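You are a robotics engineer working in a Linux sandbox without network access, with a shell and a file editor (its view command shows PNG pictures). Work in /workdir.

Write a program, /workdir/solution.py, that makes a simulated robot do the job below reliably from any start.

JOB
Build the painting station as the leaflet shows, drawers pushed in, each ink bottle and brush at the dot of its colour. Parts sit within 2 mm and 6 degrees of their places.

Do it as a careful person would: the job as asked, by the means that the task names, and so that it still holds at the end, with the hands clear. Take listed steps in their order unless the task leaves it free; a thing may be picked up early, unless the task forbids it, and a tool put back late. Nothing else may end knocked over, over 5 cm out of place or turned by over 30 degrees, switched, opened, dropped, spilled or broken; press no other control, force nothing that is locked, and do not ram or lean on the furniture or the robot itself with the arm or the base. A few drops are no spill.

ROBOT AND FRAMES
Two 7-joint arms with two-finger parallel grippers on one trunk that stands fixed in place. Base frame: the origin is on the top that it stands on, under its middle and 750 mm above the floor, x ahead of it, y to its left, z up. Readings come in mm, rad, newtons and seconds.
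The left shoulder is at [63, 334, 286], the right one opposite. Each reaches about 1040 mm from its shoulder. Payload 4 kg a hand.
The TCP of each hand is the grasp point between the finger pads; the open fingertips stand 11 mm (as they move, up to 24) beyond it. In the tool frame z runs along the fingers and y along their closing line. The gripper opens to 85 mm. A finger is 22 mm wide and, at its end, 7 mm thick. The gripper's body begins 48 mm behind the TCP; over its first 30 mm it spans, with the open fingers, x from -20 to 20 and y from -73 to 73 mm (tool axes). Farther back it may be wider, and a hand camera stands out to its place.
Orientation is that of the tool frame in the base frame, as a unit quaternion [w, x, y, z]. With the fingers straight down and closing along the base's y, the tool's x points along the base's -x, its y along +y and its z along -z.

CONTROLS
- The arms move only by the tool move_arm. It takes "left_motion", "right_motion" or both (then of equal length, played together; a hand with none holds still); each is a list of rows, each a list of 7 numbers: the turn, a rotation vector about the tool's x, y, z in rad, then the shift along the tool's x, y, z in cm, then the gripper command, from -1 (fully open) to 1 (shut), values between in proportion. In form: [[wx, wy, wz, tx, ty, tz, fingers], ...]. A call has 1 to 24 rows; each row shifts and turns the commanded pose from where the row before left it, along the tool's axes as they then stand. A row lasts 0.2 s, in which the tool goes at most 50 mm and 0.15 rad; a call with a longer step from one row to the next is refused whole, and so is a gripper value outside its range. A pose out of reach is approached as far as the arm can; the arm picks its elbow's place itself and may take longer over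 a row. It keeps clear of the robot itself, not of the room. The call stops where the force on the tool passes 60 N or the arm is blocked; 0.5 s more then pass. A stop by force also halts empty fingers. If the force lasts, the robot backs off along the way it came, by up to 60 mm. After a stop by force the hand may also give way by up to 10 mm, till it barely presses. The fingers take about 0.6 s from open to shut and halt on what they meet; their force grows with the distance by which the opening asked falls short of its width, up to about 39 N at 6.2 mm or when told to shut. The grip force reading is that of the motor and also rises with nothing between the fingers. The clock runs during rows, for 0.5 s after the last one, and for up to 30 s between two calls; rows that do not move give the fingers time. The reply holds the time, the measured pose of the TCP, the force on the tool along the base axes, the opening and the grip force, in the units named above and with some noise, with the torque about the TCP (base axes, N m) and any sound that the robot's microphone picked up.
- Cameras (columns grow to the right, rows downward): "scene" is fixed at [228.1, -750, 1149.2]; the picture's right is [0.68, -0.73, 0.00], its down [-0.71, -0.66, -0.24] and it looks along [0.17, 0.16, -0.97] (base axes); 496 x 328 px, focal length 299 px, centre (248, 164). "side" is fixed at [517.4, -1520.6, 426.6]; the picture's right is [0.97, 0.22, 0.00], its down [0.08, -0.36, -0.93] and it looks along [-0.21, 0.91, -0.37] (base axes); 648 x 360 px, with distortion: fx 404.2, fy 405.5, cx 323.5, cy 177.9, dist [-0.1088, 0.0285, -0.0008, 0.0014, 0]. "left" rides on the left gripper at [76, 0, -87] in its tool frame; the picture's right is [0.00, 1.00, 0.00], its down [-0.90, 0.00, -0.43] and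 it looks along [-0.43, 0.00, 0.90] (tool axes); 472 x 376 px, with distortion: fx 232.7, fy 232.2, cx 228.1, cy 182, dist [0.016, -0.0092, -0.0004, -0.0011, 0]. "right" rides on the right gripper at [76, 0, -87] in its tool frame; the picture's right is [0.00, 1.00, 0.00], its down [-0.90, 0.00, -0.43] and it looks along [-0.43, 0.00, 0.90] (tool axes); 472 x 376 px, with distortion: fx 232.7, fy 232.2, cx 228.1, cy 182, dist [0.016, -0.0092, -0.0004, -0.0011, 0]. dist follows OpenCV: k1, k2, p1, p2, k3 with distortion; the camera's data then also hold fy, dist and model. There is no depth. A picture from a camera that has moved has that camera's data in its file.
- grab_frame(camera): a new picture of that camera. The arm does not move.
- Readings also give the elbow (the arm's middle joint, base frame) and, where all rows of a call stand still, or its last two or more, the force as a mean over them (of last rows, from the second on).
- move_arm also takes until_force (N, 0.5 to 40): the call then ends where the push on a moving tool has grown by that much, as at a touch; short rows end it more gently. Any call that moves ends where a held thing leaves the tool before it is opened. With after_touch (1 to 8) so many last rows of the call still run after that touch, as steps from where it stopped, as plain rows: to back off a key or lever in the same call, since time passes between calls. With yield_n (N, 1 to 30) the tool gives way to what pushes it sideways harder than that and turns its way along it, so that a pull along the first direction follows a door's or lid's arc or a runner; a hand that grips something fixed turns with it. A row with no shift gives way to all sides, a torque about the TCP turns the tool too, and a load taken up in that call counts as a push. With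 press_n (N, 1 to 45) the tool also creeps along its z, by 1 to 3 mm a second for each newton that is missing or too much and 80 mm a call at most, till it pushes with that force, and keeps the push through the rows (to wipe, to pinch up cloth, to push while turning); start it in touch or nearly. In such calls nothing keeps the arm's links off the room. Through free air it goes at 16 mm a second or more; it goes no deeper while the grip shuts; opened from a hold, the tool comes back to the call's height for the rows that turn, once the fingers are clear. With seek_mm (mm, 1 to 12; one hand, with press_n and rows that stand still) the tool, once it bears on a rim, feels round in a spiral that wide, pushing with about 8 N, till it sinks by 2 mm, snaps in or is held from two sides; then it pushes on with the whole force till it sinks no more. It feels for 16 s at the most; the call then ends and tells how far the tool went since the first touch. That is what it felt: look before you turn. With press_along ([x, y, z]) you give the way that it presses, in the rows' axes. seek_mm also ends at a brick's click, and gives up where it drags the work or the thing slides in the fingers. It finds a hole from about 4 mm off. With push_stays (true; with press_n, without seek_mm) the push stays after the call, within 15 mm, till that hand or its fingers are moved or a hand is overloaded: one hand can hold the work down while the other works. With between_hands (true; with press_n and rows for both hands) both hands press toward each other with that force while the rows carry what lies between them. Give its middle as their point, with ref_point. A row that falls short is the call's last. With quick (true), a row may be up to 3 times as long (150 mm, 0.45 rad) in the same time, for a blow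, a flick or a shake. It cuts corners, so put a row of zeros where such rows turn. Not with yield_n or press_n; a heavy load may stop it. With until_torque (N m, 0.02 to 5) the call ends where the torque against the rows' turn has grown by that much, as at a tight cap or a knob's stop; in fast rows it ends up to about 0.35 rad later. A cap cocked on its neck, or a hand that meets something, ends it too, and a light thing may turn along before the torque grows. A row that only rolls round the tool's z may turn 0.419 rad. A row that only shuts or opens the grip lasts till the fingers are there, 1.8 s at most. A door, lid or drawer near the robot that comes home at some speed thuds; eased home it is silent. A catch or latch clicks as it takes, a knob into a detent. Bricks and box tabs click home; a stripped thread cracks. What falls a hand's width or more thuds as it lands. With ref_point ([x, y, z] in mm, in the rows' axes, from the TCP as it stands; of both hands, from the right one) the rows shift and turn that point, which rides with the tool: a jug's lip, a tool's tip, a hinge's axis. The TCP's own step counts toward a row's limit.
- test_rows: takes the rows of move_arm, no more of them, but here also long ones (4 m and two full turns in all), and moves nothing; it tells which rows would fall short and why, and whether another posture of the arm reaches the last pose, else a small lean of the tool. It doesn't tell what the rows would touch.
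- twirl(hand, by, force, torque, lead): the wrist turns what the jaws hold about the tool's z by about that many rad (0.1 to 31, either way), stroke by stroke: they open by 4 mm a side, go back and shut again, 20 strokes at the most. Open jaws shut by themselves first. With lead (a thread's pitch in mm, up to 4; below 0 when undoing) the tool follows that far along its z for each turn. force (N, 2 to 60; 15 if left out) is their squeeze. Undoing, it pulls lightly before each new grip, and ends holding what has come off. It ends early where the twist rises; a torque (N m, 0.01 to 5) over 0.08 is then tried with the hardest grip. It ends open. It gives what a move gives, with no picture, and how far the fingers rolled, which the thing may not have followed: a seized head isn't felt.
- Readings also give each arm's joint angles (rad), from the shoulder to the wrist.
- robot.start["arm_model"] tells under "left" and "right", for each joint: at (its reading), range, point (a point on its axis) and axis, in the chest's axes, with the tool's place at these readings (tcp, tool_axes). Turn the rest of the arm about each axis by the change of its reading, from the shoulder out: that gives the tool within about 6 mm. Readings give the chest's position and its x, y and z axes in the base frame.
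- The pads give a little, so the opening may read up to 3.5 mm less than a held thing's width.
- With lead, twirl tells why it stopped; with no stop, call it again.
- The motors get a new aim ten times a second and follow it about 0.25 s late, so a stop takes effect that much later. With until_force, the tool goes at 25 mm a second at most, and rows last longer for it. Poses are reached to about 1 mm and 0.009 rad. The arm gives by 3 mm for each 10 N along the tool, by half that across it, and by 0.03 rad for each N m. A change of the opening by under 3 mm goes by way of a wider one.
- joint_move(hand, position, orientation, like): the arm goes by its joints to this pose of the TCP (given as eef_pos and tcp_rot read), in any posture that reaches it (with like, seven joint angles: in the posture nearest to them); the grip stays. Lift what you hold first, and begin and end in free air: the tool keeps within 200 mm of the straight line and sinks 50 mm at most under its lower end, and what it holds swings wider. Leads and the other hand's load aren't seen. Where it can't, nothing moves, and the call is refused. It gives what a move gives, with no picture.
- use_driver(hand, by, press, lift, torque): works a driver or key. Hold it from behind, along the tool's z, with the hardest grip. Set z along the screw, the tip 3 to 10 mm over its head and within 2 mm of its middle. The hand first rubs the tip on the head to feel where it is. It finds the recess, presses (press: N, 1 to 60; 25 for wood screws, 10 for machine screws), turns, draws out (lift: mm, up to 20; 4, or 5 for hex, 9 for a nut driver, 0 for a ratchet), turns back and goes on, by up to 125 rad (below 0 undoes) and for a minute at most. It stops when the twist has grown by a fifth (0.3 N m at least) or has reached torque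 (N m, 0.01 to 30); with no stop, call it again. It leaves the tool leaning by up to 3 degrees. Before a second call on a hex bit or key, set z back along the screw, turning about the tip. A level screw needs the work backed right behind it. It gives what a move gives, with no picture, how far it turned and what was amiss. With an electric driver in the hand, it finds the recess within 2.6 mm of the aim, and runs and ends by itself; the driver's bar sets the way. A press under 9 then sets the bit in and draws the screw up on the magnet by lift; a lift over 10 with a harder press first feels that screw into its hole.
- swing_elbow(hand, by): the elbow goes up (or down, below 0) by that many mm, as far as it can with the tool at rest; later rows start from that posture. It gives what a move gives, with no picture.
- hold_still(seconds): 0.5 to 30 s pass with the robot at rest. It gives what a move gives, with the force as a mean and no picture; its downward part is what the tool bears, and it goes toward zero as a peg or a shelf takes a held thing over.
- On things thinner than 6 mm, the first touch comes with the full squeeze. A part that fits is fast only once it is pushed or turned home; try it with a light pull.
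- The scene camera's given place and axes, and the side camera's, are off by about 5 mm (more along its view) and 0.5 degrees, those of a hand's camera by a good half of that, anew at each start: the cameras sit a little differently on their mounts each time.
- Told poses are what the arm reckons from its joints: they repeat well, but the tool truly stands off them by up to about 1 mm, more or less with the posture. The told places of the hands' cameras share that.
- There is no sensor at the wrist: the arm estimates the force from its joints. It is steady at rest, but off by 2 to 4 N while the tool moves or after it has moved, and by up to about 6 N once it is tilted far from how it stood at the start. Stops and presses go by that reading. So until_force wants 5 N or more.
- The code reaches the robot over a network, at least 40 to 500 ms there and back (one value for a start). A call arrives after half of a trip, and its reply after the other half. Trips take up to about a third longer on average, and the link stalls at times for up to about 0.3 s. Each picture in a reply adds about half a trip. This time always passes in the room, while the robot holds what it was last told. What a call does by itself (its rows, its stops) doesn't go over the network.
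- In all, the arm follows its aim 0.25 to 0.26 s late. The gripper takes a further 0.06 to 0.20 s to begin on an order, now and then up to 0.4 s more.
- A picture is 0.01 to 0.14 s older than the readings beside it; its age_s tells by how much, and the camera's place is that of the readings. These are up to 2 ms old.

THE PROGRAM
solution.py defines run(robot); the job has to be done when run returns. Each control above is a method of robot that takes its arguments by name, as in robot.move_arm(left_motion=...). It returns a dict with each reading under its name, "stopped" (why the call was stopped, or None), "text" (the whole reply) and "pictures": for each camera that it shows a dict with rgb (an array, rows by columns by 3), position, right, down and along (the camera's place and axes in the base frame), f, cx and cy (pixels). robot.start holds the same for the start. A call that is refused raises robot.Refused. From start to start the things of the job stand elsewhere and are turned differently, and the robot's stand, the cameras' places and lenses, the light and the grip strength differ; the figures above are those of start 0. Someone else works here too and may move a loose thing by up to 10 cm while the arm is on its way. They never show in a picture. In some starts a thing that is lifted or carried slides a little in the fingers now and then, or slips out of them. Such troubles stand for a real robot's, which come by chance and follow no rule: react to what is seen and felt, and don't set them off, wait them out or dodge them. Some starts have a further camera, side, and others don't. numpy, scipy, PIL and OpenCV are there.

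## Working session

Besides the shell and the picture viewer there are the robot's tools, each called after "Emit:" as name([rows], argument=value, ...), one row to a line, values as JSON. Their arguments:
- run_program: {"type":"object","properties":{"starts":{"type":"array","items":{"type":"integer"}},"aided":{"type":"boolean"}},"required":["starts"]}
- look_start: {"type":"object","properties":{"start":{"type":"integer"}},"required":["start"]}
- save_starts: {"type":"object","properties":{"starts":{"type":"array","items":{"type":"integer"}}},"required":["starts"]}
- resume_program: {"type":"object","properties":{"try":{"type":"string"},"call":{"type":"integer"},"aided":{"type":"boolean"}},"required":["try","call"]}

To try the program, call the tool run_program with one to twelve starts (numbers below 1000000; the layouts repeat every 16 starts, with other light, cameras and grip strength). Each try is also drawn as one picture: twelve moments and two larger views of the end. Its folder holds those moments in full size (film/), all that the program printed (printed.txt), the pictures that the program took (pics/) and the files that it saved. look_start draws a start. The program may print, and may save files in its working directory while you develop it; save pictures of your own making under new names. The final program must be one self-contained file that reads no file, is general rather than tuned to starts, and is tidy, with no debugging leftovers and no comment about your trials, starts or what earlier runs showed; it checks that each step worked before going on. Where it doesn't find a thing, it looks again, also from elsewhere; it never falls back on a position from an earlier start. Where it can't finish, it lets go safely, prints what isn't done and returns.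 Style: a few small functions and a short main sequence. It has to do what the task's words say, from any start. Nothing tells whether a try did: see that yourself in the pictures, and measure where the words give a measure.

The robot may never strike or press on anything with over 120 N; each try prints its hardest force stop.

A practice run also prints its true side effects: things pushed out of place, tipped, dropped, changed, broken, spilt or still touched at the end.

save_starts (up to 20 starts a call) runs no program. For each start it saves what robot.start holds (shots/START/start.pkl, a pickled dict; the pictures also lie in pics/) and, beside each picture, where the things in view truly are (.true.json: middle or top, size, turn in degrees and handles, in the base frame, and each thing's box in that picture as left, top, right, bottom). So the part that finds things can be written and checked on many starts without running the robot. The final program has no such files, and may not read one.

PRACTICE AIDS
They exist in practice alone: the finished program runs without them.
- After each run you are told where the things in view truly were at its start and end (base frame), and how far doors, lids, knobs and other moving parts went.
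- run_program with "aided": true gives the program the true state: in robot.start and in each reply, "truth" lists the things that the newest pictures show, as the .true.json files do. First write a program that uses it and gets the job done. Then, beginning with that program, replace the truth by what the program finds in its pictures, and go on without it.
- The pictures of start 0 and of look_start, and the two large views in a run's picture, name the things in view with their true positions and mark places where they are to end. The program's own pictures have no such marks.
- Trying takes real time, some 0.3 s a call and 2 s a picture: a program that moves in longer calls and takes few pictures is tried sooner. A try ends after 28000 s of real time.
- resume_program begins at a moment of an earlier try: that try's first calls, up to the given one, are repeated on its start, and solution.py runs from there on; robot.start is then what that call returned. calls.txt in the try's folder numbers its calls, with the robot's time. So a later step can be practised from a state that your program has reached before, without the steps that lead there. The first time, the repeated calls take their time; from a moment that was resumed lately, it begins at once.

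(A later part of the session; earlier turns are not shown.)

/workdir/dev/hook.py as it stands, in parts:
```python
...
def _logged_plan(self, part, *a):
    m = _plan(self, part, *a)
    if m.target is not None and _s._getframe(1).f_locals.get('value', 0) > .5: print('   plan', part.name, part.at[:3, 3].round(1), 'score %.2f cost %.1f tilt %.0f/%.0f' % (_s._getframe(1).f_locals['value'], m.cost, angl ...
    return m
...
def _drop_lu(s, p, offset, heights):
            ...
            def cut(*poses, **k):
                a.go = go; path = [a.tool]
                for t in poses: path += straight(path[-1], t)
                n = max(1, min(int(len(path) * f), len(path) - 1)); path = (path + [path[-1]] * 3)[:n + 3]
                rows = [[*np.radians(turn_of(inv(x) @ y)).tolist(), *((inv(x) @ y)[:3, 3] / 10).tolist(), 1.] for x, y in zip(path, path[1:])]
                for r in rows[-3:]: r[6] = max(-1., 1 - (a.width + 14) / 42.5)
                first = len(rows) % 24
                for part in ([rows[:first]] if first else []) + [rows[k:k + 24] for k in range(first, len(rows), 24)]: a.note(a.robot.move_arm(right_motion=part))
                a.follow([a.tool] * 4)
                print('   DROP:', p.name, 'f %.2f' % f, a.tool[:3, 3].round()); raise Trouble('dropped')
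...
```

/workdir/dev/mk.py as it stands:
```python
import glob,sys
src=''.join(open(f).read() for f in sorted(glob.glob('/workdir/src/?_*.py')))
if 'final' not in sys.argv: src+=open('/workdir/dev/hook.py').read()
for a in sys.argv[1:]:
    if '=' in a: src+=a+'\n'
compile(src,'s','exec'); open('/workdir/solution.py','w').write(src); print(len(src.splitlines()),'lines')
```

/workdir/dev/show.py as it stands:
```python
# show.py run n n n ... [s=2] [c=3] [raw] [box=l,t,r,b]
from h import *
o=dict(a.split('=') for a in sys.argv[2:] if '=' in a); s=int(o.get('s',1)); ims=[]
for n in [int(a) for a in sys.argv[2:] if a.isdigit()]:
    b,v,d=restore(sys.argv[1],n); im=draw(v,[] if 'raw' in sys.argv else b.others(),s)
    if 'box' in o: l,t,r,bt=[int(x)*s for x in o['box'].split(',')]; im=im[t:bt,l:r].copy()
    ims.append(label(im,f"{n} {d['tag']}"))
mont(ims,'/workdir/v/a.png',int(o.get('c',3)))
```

```bash
cd /workdir && sed -i "s/for t in poses: path += straight(path\[-1\], t)/for t in poses: path += straight(path[-1], t, k.get('pace', 1))/" dev/hook.py && sed -i "s/if m.target is not None and _s._getframe/if m.tool is not None and _s._getframe/; s/angle((m.target @ inv(m.hold))\[:3, 2\], -UP)))/-1 if m.target is None else angle((m.target @ inv(m.hold))[:3, 2], -UP)))/" dev/hook.py && python dev/mk.py DROP=0.2 && df -h /workdir | tail -1
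```

```text
1568 lines
/dev/vda        252G  5.3G   76G   7% /
```

Emit:
run_program(starts=[64,65,66,67,68,69,70,78], aided=true)

```text
start 64: the program ran to its end; ended at 1089 s after 431 calls; force stops 0; side effects: none; picture: runs/021_start64/film.png
truly, at the start (base frame, mm): station base middle [246.0, -572.0, 21.0], turned 106.0 degrees; station upright middle [195.0, -880.0, 40.0], turned 90.0 degrees; station upright middle [195.0, -835.0, 40.0], turned 90.0 degrees; station upright middle [195.0, -790.0, 40.0], turned 90.0 degrees; bottle deck middle [426.0, -574.0, 15.0], turned -16.0 degrees; little drawer middle [237.0, -1042.0, 15.0], turned -69.0 degrees; little drawer middle [290.0, -789.0, 24.0], turned 89.0 degrees; rail post middle [270.0, -410.0, 43.0], turned 90.0 degrees; rail post middle [270.0, -350.0, 43.0], turned 90.0 degrees; brush rail middle [391.0, -416.0, 14.0], turned 70.0 degrees; water pot middle [340.0, -277.0, 29.0], turned 159.0 degrees; yellow ink bottle middle [462.0, -779.0, 45.0], turned 147.0 degrees; orange ink bottle middle [400.0, -319.0, 45.0], turned -35.0 degrees; purple ink bottle middle [465.0, -998.0, 10.0], turned 175.0 degrees; teal ink bottle middle [495.0, -821.0, 36.0], turned 137.0 degrees; red mop brush middle [185.0, -321.0, 94.0], turned 90.0 degrees
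truly, at the end (base frame, mm): station base middle [246.0, -572.0, 21.0], turned 106.0 degrees; station upright middle [260.0, -685.0, 40.0], turned 106.0 degrees; station upright middle [229.0, -573.0, 40.0], turned 106.0 degrees; station upright middle [245.0, -629.0, 40.0], turned 106.0 degrees; bottle deck middle [244.0, -629.0, 62.0], turned 106.0 degrees; little drawer middle [243.0, -599.0, 40.0], turned 106.0 degrees; little drawer middle [259.0, -655.0, 40.0], turned 106.0 degrees; rail post middle [186.0, -471.0, 47.0], turned 96.0 degrees; rail post middle [209.0, -552.0, 47.0], turned 10.0 degrees; brush rail middle [198.0, -511.0, 74.0], turned 105.0 degrees; water pot middle [248.0, -497.0, 39.0], turned -165.0 degrees; yellow ink bottle middle [250.0, -670.0, 96.0], turned 160.0 degrees; orange ink bottle middle [244.0, -647.0, 96.0], turned 2.0 degrees; purple ink bottle middle [235.0, -615.0, 96.0], turned 136.0 degrees; teal ink bottle middle [229.0, -592.0, 96.0], turned -115.0 degrees; red mop brush middle [201.0, -526.0, 99.0], turned 98.0 degrees

start 65: the program ran to its end; ended at 1733 s after 722 calls; force stops 0; side effects: station pot on the floor; picture: runs/021_start65/film.png
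truly, at the start (base frame, mm): station base middle [275.0, -600.0, 21.0], turned 90.0 degrees; station upright middle [195.0, -880.0, 40.0], turned 90.0 degrees; station upright middle [195.0, -835.0, 40.0], turned 90.0 degrees; station upright middle [195.0, -790.0, 40.0], turned 90.0 degrees; bottle deck middle [409.0, -627.0, 15.0], turned -121.0 degrees; little drawer middle [301.0, -990.0, 15.0], turned 85.0 degrees; little drawer middle [305.0, -789.0, 24.0], turned -74.0 degrees; rail post middle [270.0, -410.0, 43.0], turned 90.0 degrees; rail post middle [270.0, -350.0, 43.0], turned 90.0 degrees; brush rail middle [381.0, -415.0, 14.0], turned 18.0 degrees; water pot middle [207.0, -256.0, 29.0], turned -12.0 degrees; yellow ink bottle middle [423.0, -808.0, 45.0], turned 175.0 degrees; orange ink bottle middle [399.0, -305.0, 45.0], turned -9.0 degrees; purple ink bottle middle [379.0, -912.0, 45.0], turned -50.0 degrees; teal ink bottle middle [451.0, -875.0, 45.0], turned -131.0 degrees; red mop brush middle [185.0, -321.0, 94.0], turned 90.0 degrees
truly, at the end (base frame, mm): station base middle [274.0, -601.0, 21.0], turned 90.0 degrees; station upright middle [258.0, -655.0, 40.0], turned 90.0 degrees; station upright middle [258.0, -713.0, 40.0], turned 90.0 degrees; station upright middle [258.0, -597.0, 40.0], turned 90.0 degrees; bottle deck middle [258.0, -655.0, 62.0], turned 90.0 degrees; little drawer middle [265.0, -626.0, 40.0], turned 90.0 degrees; little drawer middle [265.0, -684.0, 40.0], turned 90.0 degrees; rail post middle [224.0, -574.0, 48.0], turned -164.0 degrees; rail post middle [83.0, -471.0, 7.0], turned -180.0 degrees; brush rail middle [184.0, -607.0, 46.0], turned -124.0 degrees; water pot middle [258.0, -985.0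, -731.0], turned -180.0 degrees; yellow ink bottle middle [253.0, -696.0, 96.0], turned -120.0 degrees; orange ink bottle middle [253.0, -672.0, 96.0], turned -26.0 degrees; purple ink bottle middle [253.0, -637.0, 96.0], turned -43.0 degrees; teal ink bottle middle [253.0, -614.0, 96.0], turned -112.0 degrees; red mop brush middle [187.0, -603.0, 62.0], turned -102.0 degrees

start 66: the program ran to its end; ended at 1748 s after 846 calls; force stops 0; side effects: none; picture: runs/021_start66/film.png
truly, at the start (base frame, mm): station base middle [325.0, -600.0, 21.0], turned 90.0 degrees; station upright middle [245.0, -880.0, 40.0], turned 90.0 degrees; station upright middle [245.0, -835.0, 40.0], turned 90.0 degrees; station upright middle [245.0, -790.0, 40.0], turned 90.0 degrees; bottle deck middle [475.0, -632.0, 15.0], turned -43.0 degrees; little drawer middle [412.0, -942.0, 24.0], turned 123.0 degrees; little drawer middle [376.0, -814.0, 24.0], turned -66.0 degrees; rail post middle [320.0, -410.0, 43.0], turned 90.0 degrees; rail post middle [320.0, -350.0, 43.0], turned 90.0 degrees; brush rail middle [275.0, -231.0, 13.0], turned 71.0 degrees; water pot middle [370.0, -377.0, 29.0], turned 69.0 degrees; yellow ink bottle middle [447.0, -814.0, 45.0], turned 108.0 degrees; orange ink bottle middle [476.0, -353.0, 45.0], turned -134.0 degrees; purple ink bottle middle [358.0, -1035.0, 36.0], turned -28.0 degrees; teal ink bottle middle [546.0, -849.0, 36.0], turned 100.0 degrees; red mop brush middle [235.0, -321.0, 94.0], turned 90.0 degrees
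truly, at the end (base frame, mm): station base middle [325.0, -600.0, 21.0], turned 90.0 degrees; station upright middle [309.0, -596.0, 40.0], turned -90.0 degrees; station upright middle [309.0, -712.0, 40.0], turned 90.0 degrees; station upright middle [309.0, -654.0, 40.0], turned 90.0 degrees; bottle deck middle [309.0, -655.0, 62.0], turned 90.0 degrees; little drawer middle [316.0, -626.0, 40.0], turned 90.0 degrees; little drawer middle [316.0, -684.0, 40.0], turned 90.0 degrees; rail post middle [295.0, -570.0, 47.0], turned -166.0 degrees; rail post middle [343.0, -458.0, 16.0], turned 113.0 degrees; brush rail middle [275.0, -231.0, 13.0], turned 71.0 degrees; water pot middle [370.0, -377.0, 29.0], turned 70.0 degrees; yellow ink bottle middle [447.0, -814.0, 45.0], turned 108.0 degrees; orange ink bottle middle [476.0, -353.0, 45.0], turned -134.0 degrees; purple ink bottle middle [358.0, -1035.0, 36.0], turned -28.0 degrees; teal ink bottle middle [546.0, -849.0, 36.0], turned 100.0 degrees; red mop brush middle [235.0, -321.0, 94.0], turned 90.0 degrees

start 67: the program ran to its end; ended at 1083 s after 433 calls; force stops 0; side effects: none; picture: runs/021_start67/film.png
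truly, at the start (base frame, mm): station base middle [326.0, -587.0, 21.0], turned 91.0 degrees; station upright middle [249.0, -868.0, 40.0], turned 91.0 degrees; station upright middle [249.0, -823.0, 40.0], turned 91.0 degrees; station upright middle [248.0, -778.0, 40.0], turned 91.0 degrees; bottle deck middle [481.0, -595.0, 15.0], turned 91.0 degrees; little drawer middle [365.0, -927.0, 24.0], turned 161.0 degrees; little drawer middle [333.0, -765.0, 24.0], turned -4.0 degrees; rail post middle [319.0, -397.0, 43.0], turned 91.0 degrees; rail post middle [318.0, -337.0, 43.0], turned 91.0 degrees; brush rail middle [448.0, -461.0, 14.0], turned 124.0 degrees; water pot middle [499.0, -231.0, 29.0], turned 48.0 degrees; yellow ink bottle middle [465.0, -710.0, 45.0], turned 89.0 degrees; orange ink bottle middle [426.0, -241.0, 45.0], turned -59.0 degrees; purple ink bottle middle [490.0, -918.0, 45.0], turned -84.0 degrees; teal ink bottle middle [439.0, -782.0, 45.0], turned -72.0 degrees; red mop brush middle [233.0, -309.0, 94.0], turned 91.0 degrees
truly, at the end (base frame, mm): station base middle [326.0, -587.0, 21.0], turned 91.0 degrees; station upright middle [311.0, -699.0, 40.0], turned 91.0 degrees; station upright middle [311.0, -641.0, 40.0], turned 91.0 degrees; station upright middle [310.0, -583.0, 40.0], turned -89.0 degrees; bottle deck middle [311.0, -641.0, 62.0], turned 91.0 degrees; little drawer middle [317.0, -612.0, 40.0], turned 91.0 degrees; little drawer middle [318.0, -670.0, 40.0], turned 91.0 degrees; rail post middle [295.0, -473.0, 47.0], turned -59.0 degrees; rail post middle [296.0, -557.0, 47.0], turned 163.0 degrees; brush rail middle [295.0, -516.0, 74.0], turned 91.0 degrees; water pot middle [347.0, -514.0, 39.0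], turned -44.0 degrees; yellow ink bottle middle [307.0, -682.0, 96.0], turned -18.0 degrees; orange ink bottle middle [306.0, -657.0, 96.0], turned -105.0 degrees; purple ink bottle middle [307.0, -624.0, 96.0], turned -100.0 degrees; teal ink bottle middle [306.0, -600.0, 96.0], turned -46.0 degrees; red mop brush middle [296.0, -532.0, 99.0], turned 73.0 degrees

start 68: the program ran to its end; ended at 905 s after 409 calls; force stops 0; side effects: none; picture: runs/021_start68/film.png
truly, at the start (base frame, mm): station base middle [278.0, -580.0, 21.0], turned 91.0 degrees; station upright middle [202.0, -861.0, 40.0], turned 91.0 degrees; station upright middle [201.0, -816.0, 40.0], turned 91.0 degrees; station upright middle [201.0, -771.0, 40.0], turned 91.0 degrees; bottle deck middle [453.0, -586.0, 15.0], turned -98.0 degrees; little drawer middle [304.0, -900.0, 24.0], turned 9.0 degrees; little drawer middle [305.0, -791.0, 24.0], turned 58.0 degrees; rail post middle [270.0, -390.0, 43.0], turned 91.0 degrees; rail post middle [269.0, -330.0, 43.0], turned 91.0 degrees; brush rail middle [457.0, -204.0, 12.0], turned 51.0 degrees; water pot middle [366.0, -244.0, 29.0], turned -132.0 degrees; yellow ink bottle middle [449.0, -751.0, 45.0], turned 115.0 degrees; orange ink bottle middle [389.0, -302.0, 45.0], turned 50.0 degrees; purple ink bottle middle [240.0, -1008.0, 36.0], turned -9.0 degrees; teal ink bottle middle [466.0, -826.0, 45.0], turned -88.0 degrees; red mop brush middle [183.0, -302.0, 94.0], turned 91.0 degrees
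truly, at the end (base frame, mm): station base middle [277.0, -580.0, 21.0], turned 91.0 degrees; station upright middle [262.0, -634.0, 40.0], turned 91.0 degrees; station upright middle [263.0, -692.0, 40.0], turned 91.0 degrees; station upright middle [261.0, -576.0, 40.0], turned 91.0 degrees; bottle deck middle [262.0, -634.0, 62.0], turned 90.0 degrees; little drawer middle [269.0, -664.0, 40.0], turned 91.0 degrees; little drawer middle [268.0, -605.0, 40.0], turned 91.0 degrees; rail post middle [246.0, -467.0, 47.0], turned 86.0 degrees; rail post middle [247.0, -550.0, 47.0], turned -175.0 degrees; brush rail middle [246.0, -509.0, 74.0], turned 91.0 degrees; water pot middle [299.0, -508.0, 39.0], turned 112.0 degrees; yellow ink bottle middle [257.0, -676.0, 96.0], turned -14.0 degrees; orange ink bottle middle [258.0, -651.0, 96.0], turned -107.0 degrees; purple ink bottle middle [258.0, -618.0, 96.0], turned 15.0 degrees; teal ink bottle middle [258.0, -594.0, 96.0], turned -71.0 degrees; red mop brush middle [245.0, -526.0, 99.0], turned 119.0 degrees

start 69: the program ran to its end; ended at 801 s after 409 calls; force stops 0; side effects: none; picture: runs/021_start69/film.png
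truly, at the start (base frame, mm): station base middle [280.0, -590.0, 21.0], turned 90.0 degrees; station upright middle [202.0, -870.0, 40.0], turned 90.0 degrees; station upright middle [202.0, -825.0, 40.0], turned 90.0 degrees; station upright middle [201.0, -780.0, 40.0], turned 90.0 degrees; bottle deck middle [456.0, -575.0, 15.0], turned 68.0 degrees; little drawer middle [340.0, -979.0, 19.0], turned -71.0 degrees; little drawer middle [297.0, -777.0, 24.0], turned -1.0 degrees; rail post middle [274.0, -400.0, 43.0], turned 90.0 degrees; rail post middle [273.0, -340.0, 43.0], turned 90.0 degrees; brush rail middle [374.0, -491.0, 14.0], turned -90.0 degrees; water pot middle [350.0, -363.0, 29.0], turned 34.0 degrees; yellow ink bottle middle [415.0, -700.0, 45.0], turned -110.0 degrees; orange ink bottle middle [467.0, -313.0, 45.0], turned 87.0 degrees; purple ink bottle middle [424.0, -896.0, 45.0], turned -134.0 degrees; teal ink bottle middle [381.0, -770.0, 45.0], turned 128.0 degrees; red mop brush middle [188.0, -311.0, 94.0], turned 90.0 degrees
truly, at the end (base frame, mm): station base middle [273.0, -587.0, 21.0], turned 93.0 degrees; station upright middle [260.0, -642.0, 40.0], turned 93.0 degrees; station upright middle [264.0, -700.0, 40.0], turned 93.0 degrees; station upright middle [257.0, -584.0, 40.0], turned 93.0 degrees; bottle deck middle [261.0, -642.0, 62.0], turned 93.0 degrees; little drawer middle [268.0, -671.0, 40.0], turned 93.0 degrees; little drawer middle [265.0, -613.0, 40.0], turned 93.0 degrees; rail post middle [237.0, -475.0, 47.0], turned 52.0 degrees; rail post middle [242.0, -559.0, 47.0], turned -164.0 degrees; brush rail middle [239.0, -517.0, 74.0], turned 93.0 degrees; water pot middle [291.0, -513.0, 39.0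], turned -86.0 degrees; yellow ink bottle middle [259.0, -683.0, 96.0], turned -17.0 degrees; orange ink bottle middle [257.0, -659.0, 96.0], turned -70.0 degrees; purple ink bottle middle [255.0, -625.0, 96.0], turned -115.0 degrees; teal ink bottle middle [253.0, -601.0, 96.0], turned 150.0 degrees; red mop brush middle [240.0, -534.0, 99.0], turned 41.0 degrees

start 70: the program ran to its end; ended at 1076 s after 486 calls; force stops 0; side effects: none; picture: runs/021_start70/film.png
truly, at the start (base frame, mm): station base middle [233.0, -648.0, 21.0], turned 66.0 degrees; station upright middle [191.0, -910.0, 40.0], turned 89.0 degrees; station upright middle [192.0, -865.0, 40.0], turned 89.0 degrees; station upright middle [192.0, -820.0, 40.0], turned 89.0 degrees; bottle deck middle [432.0, -726.0, 15.0], turned -2.0 degrees; little drawer middle [283.0, -908.0, 24.0], turned -149.0 degrees; little drawer middle [310.0, -827.0, 24.0], turned 89.0 degrees; rail post middle [274.0, -441.0, 43.0], turned 89.0 degrees; rail post middle [276.0, -381.0, 43.0], turned 89.0 degrees; brush rail middle [362.0, -422.0, 14.0], turned 163.0 degrees; water pot middle [199.0, -300.0, 29.0], turned -173.0 degrees; yellow ink bottle middle [470.0, -821.0, 45.0], turned -50.0 degrees; orange ink bottle middle [431.0, -280.0, 45.0], turned -108.0 degrees; purple ink bottle middle [390.0, -906.0, 45.0], turned 79.0 degrees; teal ink bottle middle [446.0, -871.0, 45.0], turned 44.0 degrees; red mop brush middle [191.0, -350.0, 94.0], turned 89.0 degrees
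truly, at the end (base frame, mm): station base middle [233.0, -648.0, 21.0], turned 66.0 degrees; station upright middle [196.0, -692.0, 40.0], turned -113.0 degrees; station upright middle [173.0, -745.0, 40.0], turned 66.0 degrees; station upright middle [220.0, -638.0, 40.0], turned -114.0 degrees; bottle deck middle [196.0, -692.0, 62.0], turned 66.0 degrees; little drawer middle [191.0, -721.0, 40.0], turned 66.0 degrees; little drawer middle [214.0, -668.0, 40.0], turned 66.0 degrees; rail post middle [217.0, -609.0, 47.0], turned 171.0 degrees; rail post middle [251.0, -532.0, 47.0], turned -4.0 degrees; brush rail middle [234.0, -571.0, 74.0], turned 66.0 degrees; water pot middle [282.0, -591.0, 39.0], turned 125.0 degrees; yellow ink bottle middle [175.0, -727.0, 96.0], turned 109.0 degrees; orange ink bottle middle [185.0, -705.0, 96.0], turned -158.0 degrees; purple ink bottle middle [198.0, -675.0, 96.0], turned -75.0 degrees; teal ink bottle middle [209.0, -653.0, 96.0], turned -69.0 degrees; red mop brush middle [227.0, -585.0, 99.0], turned 36.0 degrees

start 78: the program ran to its end; ended at 1380 s after 550 calls; force stops 0; side effects: none; picture: runs/021_start78/film.png
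truly, at the start (base frame, mm): station base middle [303.0, -583.0, 21.0], turned 43.0 degrees; station upright middle [239.0, -862.0, 40.0], turned 89.0 degrees; station upright middle [240.0, -817.0, 40.0], turned 89.0 degrees; station upright middle [241.0, -772.0, 40.0], turned 89.0 degrees; bottle deck middle [485.0, -633.0, 15.0], turned -105.0 degrees; little drawer middle [336.0, -905.0, 24.0], turned 68.0 degrees; little drawer middle [350.0, -813.0, 24.0], turned -147.0 degrees; rail post middle [325.0, -394.0, 43.0], turned 89.0 degrees; rail post middle [326.0, -334.0, 43.0], turned 89.0 degrees; brush rail middle [294.0, -236.0, 14.0], turned 148.0 degrees; water pot middle [434.0, -334.0, 29.0], turned 88.0 degrees; yellow ink bottle middle [449.0, -747.0, 45.0], turned 119.0 degrees; orange ink bottle middle [496.0, -277.0, 45.0], turned 147.0 degrees; purple ink bottle middle [482.0, -987.0, 10.0], turned -2.0 degrees; teal ink bottle middle [449.0, -837.0, 45.0], turned 139.0 degrees; red mop brush middle [242.0, -303.0, 94.0], turned 89.0 degrees
truly, at the end (base frame, mm): station base middle [303.0, -583.0, 21.0], turned 43.0 degrees; station upright middle [295.0, -569.0, 40.0], turned 43.0 degrees; station upright middle [211.0, -648.0, 40.0], turned -137.0 degrees; station upright middle [253.0, -608.0, 40.0], turned 43.0 degrees; bottle deck middle [253.0, -609.0, 62.0], turned 43.0 degrees; little drawer middle [278.0, -594.0, 40.0], turned 43.0 degrees; little drawer middle [236.0, -634.0, 40.0], turned 43.0 degrees; rail post middle [366.0, -483.0, 47.0], turned 38.0 degrees; rail post middle [305.0, -541.0, 47.0], turned 93.0 degrees; brush rail middle [335.0, -512.0, 74.0], turned 43.0 degrees; water pot middle [371.0, -550.0, 39.0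], turned 121.0 degrees; yellow ink bottle middle [203.0, -645.0, 91.0], turned 95.0 degrees; orange ink bottle middle [223.0, -628.0, 93.0], turned -59.0 degrees; purple ink bottle middle [245.0, -605.0, 90.0], turned 118.0 degrees; teal ink bottle middle [280.0, -577.0, 96.0], turned -32.0 degrees; red mop brush middle [323.0, -522.0, 99.0], turned 48.0 degrees
```

```bash
cd /workdir && python dev/lg.py 021 brief | cut -c1-2600
```

```text
== 021_start64 ; 12 upr; 19 upr; 26 upr; 33 dec; 40 dra; 46 dra R; 56 pos; 63 pos; 70 rai; 77 wat; 84 yel <85 415s search: yellow bottle> <89 439s found: [ 462. -779.   46.] [ 0. -0.  1.] err 1> P64 z10 t0/0 V(0.2,1.5,0.3)88; 96 ora; 103 pur R <109 681s DROP: purple bottle f 0.65 [ 314. -607.  122.]> <109 681s purple bottle: dropped> <109 684s search: purple bottle> <113 707s found: [ 306. -615.   35.] [-0.9  0.4  0. ] err 0> <114 742s search: purple bottle> <118 768s found: [ 306. -615.   35.] [-0.9  0.4  0. ] err 1> P61 z35 t42/30 R <121 852s slid: [ 0.4 -0.2  0.4] [-0.1 -1.6 -0.2] agree 0.80> <123 893s search: purple bottle> <127 912s found: [ 412. -611.   19.] [-0.7 -0.7 -0. ] err 1> V(-1.5,1.5,0.7)85; 134 tea V(-1.4,-0.1,0.3)89; 141 red; 148 blu V(0.2,0.5,-0.2)57; 155 ins V(-1.8,-0.2,-0.1)79 <156 1088s end, real 2020 cpu 447>
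== 021_start65 ; 12 upr; 19 upr <21 121s DROP: upright f 0.30 [ 224. -826.  126.]> <21 121s upright: dropped> <21 124s search: upright> <25 140s found: [ 207. -833.   26.] [ 0.  1. -0.] err 1> R <28 197s slid: [-1.5  0.   0.4] [-0.1  3.9 -0.2] agree 0.88> <28 197s upright: it has shifted in the fingers> R <31 219s search: upright> <35 233s found: [ 422. -491.   12.] [0.7 0.7 0. ] err 1> P57 z12 t45/45 <40 271s slid: [-0.2  0.  -0.2] [ 0.1  1.8 -0.1] agree 0.86> S(0.7,-0.2,11.6)! F h(0,0,0;-0)0; 42 upr; 49 dec; 56 dra <58 378s DROP: drawer f 0.33 [ 313. -759.  113.]> <58 378s drawer: dropped> <58 381s search: drawer> <62 400s found: [ 312. -764.   31.] [ 0.  -0.2  1. ] err 0>; 68 dra; 74 pos h(0.2,-0,0.1;0.3)53; 81 pos; 88 rai; 95 wat; 102 yel; 109 ora; 116 pur; 123 tea; 130 red h(-2.7,-0.3,1.1;-1.8)79 S(3.8,-0,0.7)!; 137 blu <139 758s DROP: blue brush f 0.15 [ 190. -370.  171.]> <139 758s blue brush: dropped> h(1.9,-0.2,-1.9;1.6)27 <140 765s slid: [ 7.5  0.5 -8.6] [ -0.2 -61.9   0.4] agree 0.74> <140 765s blue brush: it has shifted in the fingers> S(0.8,-0.9,49.4)! S(1.4,-0.5,49.4)! <144 792s blue brush: it did not go in> S(0.8,-0.4,51.4)! S(0.8,-0.1,51.8)! <148 809s blue brush: it did not go in> <148 812s put: away> R h(-1.5,0.1,2.9;-0)69 <150 849s text: heard: thud, thud> <151 849s search: blue brush> <155 863s found: [ 383. -427.   12.] [-0.2  1.   0. ] err ?> R <162 987s search: base> <166 1019s blue brush: the base was not where it had been> <167 1037s search: base> <171 1065s blue brush: the base was not where it had been> <172 1083s search: base> <176 1119s blue brush: the base was not where it had been> R <181 1192s search: base> <185 1223s blue brush: the base was not where it had been> <186 1241s search: base> <190 1269s blue brush: the base was not where it had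 been> <191 1287s search: base> <195 1323s blue brush: the base was not where it had been> R <200 1401s search: base> <204 1432s blue brush: the base was not where it had been> <205 1451s search: base> <209 1478s blue brush: the base was not where it had been> <209 1482s GAVE UP: the blue brush could not be fitted> <209 1485s put: away> R; 211 ins V(-0.5,-0.2,-0)23 <212 1520s search: water pot> <224 1588s found: [ 194. -813.   30.] [-1.  0.  0.] err 782> V(-0.1,-3.0,-0.1)37 V(0.8,0.2,0)10 <225 1623s search: red brush> <237 1698s Stopped: the red brush was not found.> <237 1732s Not done: water pot, red brush, blue brush> <237 1732s end, real 2859 cpu 550>
== 021_start66 ; 12 upr; 19 upr; 26 upr; 33 dec <35 182s DROP: deck f 1.01 [ 310. -656.  140.]> <35 182s deck: dropped> <35 185s search: deck> <39 201s found: [ 322. -655.   69.] [0.4 0.  0.9] err 1>; 46 dra; 52 dra; 58 pos <60 353s DROP: post f 0.47 [ 334. -437.  147.]> <60 353s post: dropped> <60 356s search: post> <64 370s found: [ 279. -400.   16.] [-1.   0.2 -0. ] err 1> R; 75 pos R <77 631s stopped: stopped in row 3 (right hand): the held thing left the tool; the commanded pose i> <77 631s post: the arm was stopped (stopped in row 3 (right hand): the held thing left the tool; th> <77 634s search: post> <81 653s found: [ 296. -581.   38.] [ 0.  -0.3 -0.9] err 14> <81 653s search: post> <93 727s found: [ 296. -581.   38.] [ 0.  -0.3 -0.9] err 14> <93 727s search: post> <105 785s found: [ 296. -581.   38.] [ 0.  -0.3 -0.9] err 14> <105 785s post: no grip reaches it> <105 791s search: post> <117 839s found: [ 296. -581.   38.] [ 0.  -0.3 -0.9] err 14> <117 839s search: post> <129 892s found: [ 296. -581.   38.] [ 0.  -0.3 -0.9] err 14> <129 892s post: no grip reaches it> <129 898s search: post> <141 955s found: [ 296.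 -581.   38.] [ 0.  -0.3 -0.9] err 14> <141 955s search: post> <153 1004s found: [ 296. -581.   38.] [ 0.  -0.3 -0.9] err 14> <153 1004s post: no grip reaches it> <153 1010s search: post> <165 1060s found: [ 296. -581.   38.] [ 0.  -0.3 -0.9] err 14> <165 1060s search: post> <177 1116s found: [ 296. -581.   38.] [ 0.  -0.3 -0.9] err 14> <177 1116s post: no grip reaches it> <177 1121s search: post> <181 1137s found: [ 296. -581.   38.] [ 0.  -0.3 -0.9] err 14> <181 1137s search: post> <185 1150s found: [ 296. -581.   38.] [ 0.  -0.3 -0.9] err 14> <185 1150s post: no grip reaches it> <185 1154s search: post> <197 1198s found: [ 296. -581.   38.] [ 0.  -0.3 -0.9] err 14> <197 1198s search: post> <209 1251s found: [ 296. -581.   38.] [ 0.  -0.3 -0.9] err 14> <209 1251s post: no grip reaches it> <209 1256s search: post> <213 1271s found: [ 296. -581.   38.] [ 0.  -0.3 -0.9] err 14> <213 1271s search: post> <217 1284s found: [ 296. -581.   38.] [ 0.  -0.3 -0.9] err 14> <217 1284s post: no grip reaches it> <217 1288s GAVE UP: the post could not be fitted>; 217 rai <217 1291s search: post> <229 1335s found: [ 296. -581.   38.] [ 0.  -0.3 -0.9] err 14> <229 1335s search: post> <241 1387s found: [ 296. -581.   38.] [ 0.  -0.3 -0.9] err 14> <241 1387s rail: no grip reaches it> <241 1393s search: post> <245 1408s found: [ 296. -581.   38.] [ 0.  -0.3 -0.9] err 14> <245 1408s search: post> <249 1422s found: [ 296. -581.   38.] [ 0.  -0.3 -0.9] err 14> 
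== 021_start67 ; 12 upr <13 103s search: upright> <17 122s found: [ 249. -869.   40.] [-0.  0.  1.] err 1>; 24 upr h(-0.5,0.4,-0.1;0.1)54 S(-1.4,-1.0,12.3)! F; 31 upr; 38 dec; 45 dra; 51 dra <55 342s slid: [-0.3  0.1 -0. ] [ 0.  -1.2  0.1] agree 0.75>; 57 pos; 64 pos <66 422s DROP: post f 0.33 [ 314. -430.   89.]> <66 422s post: dropped> <67 434s post: it is not in the fingers> <67 438s search: post> <71 457s found: [ 302. -475.   59.] [-0.  0.  1.] err 1>; 78 rai; 85 wat <87 577s DROP: water pot f 0.99 [ 348. -514.  118.]> <87 577s water pot: dropped> <87 581s search: water pot> <91 607s found: [ 348. -515.   39.] [ 0. -0.  1.] err 2>; 98 yel; 105 ora; 112 pur; 119 tea V(-0.2,-1.4,0.3)86; 126 red <128 869s DROP: red brush f 0.78 [ 314. -488.  214.]> <128 869s red brush: dropped> <128 873s search: red brush> <140 960s found: [ 535. -455.   12.] [ 0.4 -0.9 -0. ] err 2> S(-2.7,0.8,0.3)!; 147 blu <150 1062s slid: [-0.3  0.2 -0.4] [ 0.1  1.1 -0.1] agree 0.89> S(-2.1,-0.4,0)!; 154 ins <155 1082s end, real 1764 cpu 234>
== 021_start68 ; 12 upr; 19 upr; 26 upr S(-0.9,-0.6,12.2)! F; 33 dec; 40 dra <42 242s DROP: drawer f 0.66 [ 347. -745.  102.]> <42 242s drawer: dropped> <42 246s search: drawer> <46 271s found: [ 355. -739.   34.] [ 0.5  0.8 -0. ] err 1> R <48 335s stopped: stopped in row 17 (right hand): the held thing left the tool; the commanded pose > <48 335s drawer: the arm was stopped (stopped in row 17 (right hand): the held thing left the tool;> <48 338s search: drawer> <52 359s found: [ 355. -674.   33.] [0.2 0.  1. ] err 2> <56 401s slid: [-0.1  0.   0.3] [ 0.2  1.8 -0.2] agree 0.74>; 58 dra; 64 pos; 71 pos; 78 rai; 85 wat; 92 yel <94 611s DROP: yellow bottle f 0.86 [ 276. -688.  155.]> <94 611s yellow bottle: dropped> <94 614s search: yellow bottle> <98 640s found: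 [ 285. -693.  104.] [ 0. -0.  1.] err 1>; 105 ora; 112 pur; 119 tea; 126 red S(3.4,0.1,0.8)!; 133 blu S(1.8,-0.3,0.8)!; 140 ins V(-1.0,2.6,0.1)48 <141 879s search: red brush> <145 897s found: [ 244. -525.   99.] [-0. -0.  1.] err 1> V(-1.9,1.0,0)70 <146 905s end, real 1500 cpu 229>
== 021_start69 ; 12 upr S(-0.6,1.0,1.9)!; 19 upr; 26 upr h(3.1,0,-0.5;6.0)53; 33 dec; 40 dra R; 50 dra; 56 pos h(-0,0,-0.1;-0)52; 63 pos; 70 rai <72 367s DROP: rail f 0.59 [ 305. -517.  122.]> <72 367s rail: dropped> <72 370s search: rail> <76 385s found: [ 310. -516.   30.] [-0. -0. -1.] err 1> R <80 476s rail: it is not in the fingers> <80 477s stopped: stopped in row 2 (right hand): the held thing left the tool; the commanded pose i> <80 479s search: rail> <84 495s found: [ 416. -607.   13.] [-0.  0.  1.] err 1>; 91 wat h(1.3,-0.1,3.6;2.5)20 <94 567s slid: [ 2.5  0.  13.6] [-0.2 11.6 -0. ] agree 0.88> <94 567s water pot: it has shifted in the fingers> g(3.7,10.3,-0.1)90; 99 yel; 106 ora <107 631s search: orange bottle> <111 643s found: [ 468. -313.   45.] [0. 0. 1.] err 1>; 118 pur; 125 tea; 132 red; 139 blu S(2.2,1.3,0.2)! S(3.4,0.2,0.4)!; 146 ins <147 801s end, real 1461 cpu 236>
== 021_start70 ; 12 upr; 19 upr <21 122s DROP: upright f 0.32 [ 201. -845.  127.]> <21 122s upright: dropped> <21 125s search: upright> <25 144s found: [ 195. -878.   50.] [ 0. -0.  1.] err 1>; 32 upr h(3.0,0.1,0.1;5.6)68; 39 dec <41 219s stopped: stopped in row 8 (right hand): the held thing left the tool; the commanded pose i> <41 219s deck: the arm was stopped (stopped in row 8 (right hand): the held thing left the tool; th> <41 222s search: deck> <45 241s found: [ 429. -725.   15.] [-0.  0.  1.] err 0>; 52 dra; 58 dra; 64 pos h(1.3,-0.1,0.1;1.8)42 <67 365s slid: [ 2.6  0.  16.3] [ 0.2 -0.7 -0. ] agree 0.79>;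 71 pos; 78 rai; 85 wat; 92 yel <94 483s DROP: yellow bottle f 0.80 [ 214. -758.  148.]> <94 483s yellow bottle: dropped> <94 486s search: yellow bottle> <98 499s found: [ 276. -788.   20.] [ 0.9 -0.4 -0. ] err 2> <99 532s search: yellow bottle> <103 546s found: [ 276. -787.   20.] [ 0.9 -0.4 -0. ] err 1> <106 625s slid: [ 2.7 -0.1 -4.7] [0.2 2.8 0.2] agree 0.77> <106 625s search: base> <110 654s yellow bottle: the base was not where it had been> <111 679s search: base> <115 707s yellow bottle: the base was not where it had been> R <116 743s slid: [-0.1 -0.1  2.6] [ 0.2 -2.   0.3] agree 0.82> g(-0.4,-0.6,-1.7)68; 124 ora V(-0.7,-1.4,-0.1)77; 131 pur <133 833s DROP: purple bottle f 0.77 [ 224. -716.  187.]> <133 833s purple bottle: dropped> <133 836s search: purple bottle> <137 852s found: [ 285. -767.   20.] [ 0.9 -0.4 -0. ] err 1> <137 887s text: right hand out of reach, approached as far as the arm can: row 16 (row 16: joint 6 a> V(-1.6,1.4,0.1)83; 144 tea <145 944s search: teal bottle> <149 966s found: [ 445. -871.   45.] [-0.  0.  1.] err 1> V(-1.0,-1.3,0.3)81; 156 red; 163 blu S(-2.4,1.2,0.3)!; 170 ins V(-1.6,-0.2,-0.2)81 V(-1.9,0,-0.3)82 V(-1.4,-0.7,-0.4)81 <171 1075s end, real 1970 cpu 371>
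== 021_start78 ; 12 upr h(3.5,-0.1,-0.2;6.3)60; 19 upr; 26 upr; 33 dec; 40 dra R h(0.4,-0.2,1.4;2.6)72 <47 262s slid: [-0.4 -0.2  0.6] [0.  2.6 0. ] agree 0.72> V(0,0.3,0)56; 50 dra; 56 pos; 63 pos; 70 rai; 77 wat S(-0.3,0.6,2.3)! S(-0.3,-0.1,2.0)!; 84 yel <86 445s DROP: yellow bottle f 0.94 [ 219. -634.  164.]> <86 445s yellow bottle: dropped> <86 449s search: yellow bottle> <90 470s found: [ 237. -644.  104.] [-0. -0.  1.] err 1>; 97 ora <98 536s search: orange bottle> <102 558s found: [ 498. -277.   45.] [ 0. -0.  1.] err 2>; 109 pur R <114 723s search: purple bottle> <126 799s found: [ 470. -456.   19.] [ 0. -1.  0.] err 2> P60 z19 t45/45 <128 862s purple bottle: it is not in the fingers> <128 865s search: purple bottle> <140 940s found: [ 460. -377.   19.] [ 0. -1. -0.] err 8> <141 976s search: purple bottle> <145 994s found: [ 460. -386.   19.] [ 0.1 -1.   0. ] err 1> h(-0.8,0.7,-0.8;-0.2)53; 152 tea <153 1091s search: teal bottle> <157 1107s found: [ 450. -837.   45.] [0. 0. 1.] err 1> h(0.5,0.1,-1.4;0.9)36 <160 1131s slid: [ 5.5 -0.  16.7] [ -0.2 -27.2  -0.3] agree 0.82> <160 1131s teal bottle: it has shifted in the fingers> h(3.2,-0.1,-0.8;3.1)55 <161 1152s slid: [-0.6  0.1 -3.7] [-0.  -1.5  0. ] agree 0.84> <163 1158s slid: [ 3.8 -0.  -6. ] [-0.1  0.7 -0. ] agree 0.83> g(-2.3,0.4,0.3)74 S(4.0,-0.4,22.0)! F h(-0.4,0,-0.4;-1.0)50 S(9.5,-1.0,16.8)! <164 1162s teal bottle: it did not go in> h(-0.5,-0.1,-0.7;-1.1)49 <166 1170s slid: [  6.5  -0.2 -12.1] [ 0.2 -0.1  0.1] agree 0.84> g(-2.0,0.2,0.2)80 <166 1173s teal bottle: it met something on the way down> R h(1.2,-0.1,-3.8;-0.7)84 <169 1209s search: teal bottle> <173 1226s found: [ 468. -449.   19.] [ 0.3  1.  -0. ] err 1> h(-0.6,0.2,0.3;-1.6)50 <176 1300s slid: [ 3.7  0.5 -4.4] [ 0.4 -2.8 -0.4] agree 0.82>; 180 red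; 187 blu S(2.0,-0.3,0.1); 194 ins V(-0.6,-1.2,0.1)56 V(-0.8,-1.6,0)59 V(-1.1,-1.4,-0)46 V(-0.7,1.7,0)76 <195 1379s end, real 2555 cpu 662>
```

```bash
cd /workdir/dev && python show.py 021_start65 138 139 140 141 142 143 146 147 148 149 150 151 c=4 && grep -n "" ../runs/021_start65/log.txt | sed -n '/\[137 /,/\[152 /p' | cut -c1-170
```

```text
236:[137 741s c377]    goal [ 0.1   0.39 -0.14] [-0.  0. -0.] agree 0.93
237:[137 741s c377]    sits [-0.97  1.11  0.23] [-0.8 -0.2 -0. ] 0.87 True
238:[137 741s c377] blue brush
239:[138 746s c379]    plan blue brush [ 184.8 -369.5   11.6] score 0.91 cost 4.1 tilt 30/30
240:[139 755s c383]    hold [-0.29  0.13  0.01] [ 0.2  0.1 -0.3] agree 0.82
241:[139 758s c385]    DROP: blue brush f 0.15 [ 190. -370.  171.]
242:[139 758s c385] blue brush: dropped
243:[139 765s c389]       hold_still [-19.  16.   4. 110.  17.  79.  32.]
244:[140 765s c390]    hold [ 1.93 -0.23 -1.89] [-0.   1.6  0. ] agree 0.27
245:[140 765s c390]    slid: [ 7.5  0.5 -8.6] [ -0.2 -61.9   0.4] agree 0.74
246:[140 765s c390] blue brush: it has shifted in the fingers
247:[140 785s c395]       hold_still [   8.    6.   16.  129.   33.   62. -131.]
248:[141 785s c396]    hold [ 1.42 -0.23 -0.48] [0.1 0.8 0.1] agree 0.68
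249:[141 785s c396]    goal [-1.32 -0.01  0.02] [ 0.  -0.1 -0. ] agree 0.91
250:[142 787s c398]    hold [ 0.18  0.01 -0.48] [ 0. -0.  0.] agree 0.70
251:[142 787s c398]    goal [ 0.56 -0.28 -0.04] [ 0.  0. -0.] agree 0.91
252:[143 789s c400]    hold [-0.32 -0.1   0.39] [ 0.1 -0.   0.1] agree 0.73
253:[143 789s c400]    goal [-0.25  0.53  0.1 ] [-0. -0. -0.] agree 0.91
254:[143 792s c401]    seat [ 0.76 -0.86 49.36] [-0.5  0.1  0.4] True
255:[144 792s c402]    hold [-0.79  0.06 -0.45] [-0.1 -0.7 -0.1] agree 0.66
256:[144 792s c402]    seat [ 1.38 -0.52 49.35] [-0.2 -0.6  0.3] True
257:[144 792s c402] blue brush: it did not go in
258:[145 803s c406]    hold [-0.11 -0.01  0.45] [0.  0.1 0. ] agree 0.74
259:[145 803s c406]    goal [-0.24 -0.6  -0.02] [0. 0. 0.] agree 0.91
260:[146 804s c408]    hold [ 0.84  0.26 -1.27] [-0.3  0.1 -0.2] agree 0.76
261:[146 804s c408]    goal [ 0.54 -0.04  0.  ] [ 0. -0.  0.] agree 0.91
262:[147 806s c410]    hold [ 0.05 -0.05  0.04] [-0.   0.1 -0. ] agree 0.66
263:[147 806s c410]    goal [ 0.08  0.27 -0.02] [ 0. -0.  0.] agree 0.93
264:[147 809s c411]    seat [ 0.77 -0.44 51.35] [ 0.1 -0.3  0.1] True
265:[148 809s c412]    hold [ 0.29  0.01 -0.51] [0.1 0.  0. ] agree 0.74
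266:[148 809s c412]    seat [ 0.75 -0.1  51.75] [ 0.1 -0.3  0.1] True
267:[148 809s c412] blue brush: it did not go in
268:[148 812s c414]    put: away
269:[148 812s c414]    relay
270:[149 830s c416]    hold [-1.53  0.07  2.92] [ 0.1 -0.   0. ] agree 0.69
271:[150 832s c418]    hold [-0.97  0.07  1.61] [ 0.  -0.1  0. ] agree 0.69
272:[150 849s c422]       text: heard: thud, thud
273:[151 849s c423]    search: blue brush
274:[155 863s c431]    found: [ 383. -427.   12.] [-0.2  1.   0. ] err ?
275:[156 895s c433]    plan blue brush [ 396.1 -506.8   12.6] score 0.76 cost 14.6 tilt 0/0
276:[157 908s c437]    hold [0.55 0.57 0.1 ] [0.  0.2 0.3] agree 0.70
277:[157 908s c437]    relay
278:[157 929s c442]       joint_move [ -0.  20.   1. 129.  -1.  31. -87.]
279:[158 929s c443]    hold [-0.    0.13 -0.13] [ 0.   0.6 -0.2] agree 0.87
280:[159 932s c445]    hold [-0.02 -0.13 -0.17] [ 0. -0.  0.] agree 0.79
281:[159 964s c452]       joint_move [-39.  25.  -1. 114. -26.  62. 145.]
282:[160 964s c453]    plan blue brush [ 360.6 -280.7   12.6] score 0.82 cost 9.7 tilt 30/60
283:[161 976s c457]    hold [-0.04  0.21 -0.04] [ 0.2 -0.  -0.3] agree 0.74
284:[162 987s c460]    hold [-0.14 -0.57  0.28] [ 0.1 -0.2 -0.2] agree 0.88
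285:[162 987s c460]    search: base
286:[163 1006s c467]       joint_move [-52.  12.   0. 113.  -0.  55.  46.]
287:[166 1019s c474] blue brush: the base was not where it had been
288:[167 1037s c480]    hold [0.02 0.23 0.05] [-0.1 -0.   0.1] agree 0.86
289:[167 1037s c480]    search: base
290:[171 1065s c492] blue brush: the base was not where it had been
291:[172 1083s c498]    hold [ 0.38  0.22 -0.69] [-0.1  0.4  0.1] agree 0.87
292:[172 1083s c498]    search: base
293:[172 1095s c502]       joint_move [-52.  11.  -1. 111.   0.  58. 135.]
294:[175 1119s c513]       joint_move [ -47.   10.    6.  110.   -1.   60. -134.]
295:[176 1119s c514] blue brush: the base was not where it had been
296:[176 1123s c516]    relay
297:[176 1150s c522]       joint_move [-36.  33.  -2. 121. -32.  48. 149.]
298:[177 1150s c523]    hold [-0.39  0.29  0.72] [-0.1 -0.3  0.1] agree 0.85
299:[178 1153s c525]    hold [ 0.06  0.17 -0.03] [-0.  -0.1  0. ] agree 0.81
300:[179 1170s c530]    plan blue brush [ 364.  -277.4   12.3] score 0.73 cost 9.8 tilt 30/60
301:[180 1181s c534]    hold [-0.4  -0.56 -0.49] [ 0.2  0.1 -0.3] agree 0.75
302:[181 1192s c537]    hold [ 0.42 -0.5  -1.16] [ 0.1  0.7 -0.1] agree 0.85
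303:[181 1192s c537]    search: base
304:[182 1210s c544]       joint_move [-52.  12.  -0. 113.   0.  55.  45.]
305:[185 1223s c551] blue brush: the base was not where it had been
306:[186 1241s c557]    hold [-0.38  0.34  1.1 ] [-0.1 -0.7  0.1] agree 0.85
307:[186 1241s c557]    search: base
308:[190 1269s c569] blue brush: the base was not where it had been
309:[191 1287s c575]    hold [0.   0.2  0.23] [-0.1 -0.2  0.1] agree 0.87
310:[191 1287s c575]    search: base
311:[191 1299s c579]       joint_move [-52.  11.  -0. 111.   0.  58. 135.]
312:[194 1323s c590]       joint_move [ -49.   10.    3.  109.   -0.   61. -134.]
313:[195 1323s c591] blue brush: the base was not where it had been
314:[195 1327s c593]    relay
315:[195 1356s c599]       joint_move [-36.  33.  -2. 121. -33.  48. 151.]
316:[196 1356s c600]    hold [-0.03  0.23  0.14] [-0.1 -0.   0.1] agree 0.82
317:[197 1358s c602]    hold [ 0.08  0.17 -0.05] [-0. -0.  0.] agree 0.82
318:[198 1378s c607]    plan blue brush [ 364.2 -278.5   12.3] score 0.76 cost 9.7 tilt 30/60
319:[199 1390s c611]    hold [-0.05  2.06 -0.21] [-0.5  0.1  0.9] agree 0.77
320:[200 1401s c614]    hold [-0.05 -0.42 -0.12] [ 0.1  0.  -0.1] agree 0.84
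321:[200 1401s c614]    search: base
322:[201 1419s c621]       joint_move [-51.  12.   1. 113.  -1.  55.  46.]
323:[204 1432s c628] blue brush: the base was not where it had been
324:[205 1451s c634]    hold [-0.04 -0.01  0.22] [ 0.  -0.1 -0. ] agree 0.83
325:[205 1451s c634]    search: base
326:[209 1478s c646] blue brush: the base was not where it had been
327:[209 1482s c648]    GAVE UP: the blue brush could not be fitted
328:[209 1485s c650]    put: away
329:[209 1485s c650]    relay
330:[209 1508s c656]       joint_move [-35.  33.  -2. 121. -32.  48. 150.]
331:[210 1508s c657]    hold [ 0.2  -0.13 -0.27] [ 0.   0.2 -0.1] agree 0.84
332:[211 1510s c659]    hold [ 0.06  0.1  -0.05] [-0. -0. -0.] agree 0.81
333:[211 1517s c663] inspect
334:[212 1520s c665]    goal [-0.06  0.04  0.29] [ 0.1 -0.  -0. ] agree 0.85
335:[212 1520s c665]    sits [-0.45 -0.25 -0.02] [-0.1 -0.1 -0. ] 0.23 False
336:[212 1520s c665]    search: water pot
337:[224 1588s c690]    found: [ 194. -813.   30.] [-1.  0.  0.] err 782
338:[225 1623s c692]    goal [ 0.16 -0.18 -0.12] [ 0. -0.  0.] agree 0.82
339:[225 1623s c692]    sits [-0.08 -2.99 -0.09] [ 0.3  0.1 -0. ] 0.37 False
340:[225 1623s c692]    goal [-0.11 -0.78  0.05] [ 0.1 -0.   0.3] agree 0.85
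341:[225 1623s c692]    sits [ 0.07 -1.12 -0.27] [0.3 0.7 0.3] 0.82 True
342:[225 1623s c692]    goal [ 0.1  -0.82 -0.04] [ 0.1 -0.   0.3] agree 0.85
343:[225 1623s c692]    sits [ 0.44 -0.11 -0.26] [0.5 0.  0.2] 0.87 True
344:[225 1623s c692]    goal [ 0.16 -0.58 -0.1 ] [ 0.1 -0.   0.3] agree 0.85
345:[225 1623s c692]    sits [ 0.81 -0.13 -0.27] [ 0.5 -0.3  0.3] 0.85 True
346:[225 1623s c692]    goal [ 0.19 -0.41 -0.13] [ 0.1 -0.   0.3] agree 0.85
347:[225 1623s c692]    sits [ 0.05  0.46 -0.25] [ 0.9 -0.7  0.2] 0.88 True
348:[225 1623s c692]    goal [-0.01  0.    0.09] [0.1 0.  0. ] agree 0.84
349:[225 1623s c692]    sits [0.81 0.17 0.04] [-0.4 -0.1 -0. ] 0.1 False
350:[225 1623s c692]    search: red brush
351:[231 1684s c708]       joint_move [-38.  -3.   1. 116.   0.  67.  40.]
352:[237 1698s c719] Stopped: the red brush was not found.
353:[237 1732s c722] Not done: water pot, red brush, blue brush
354:[237 1732s c722] end, real 2859 cpu 550
```

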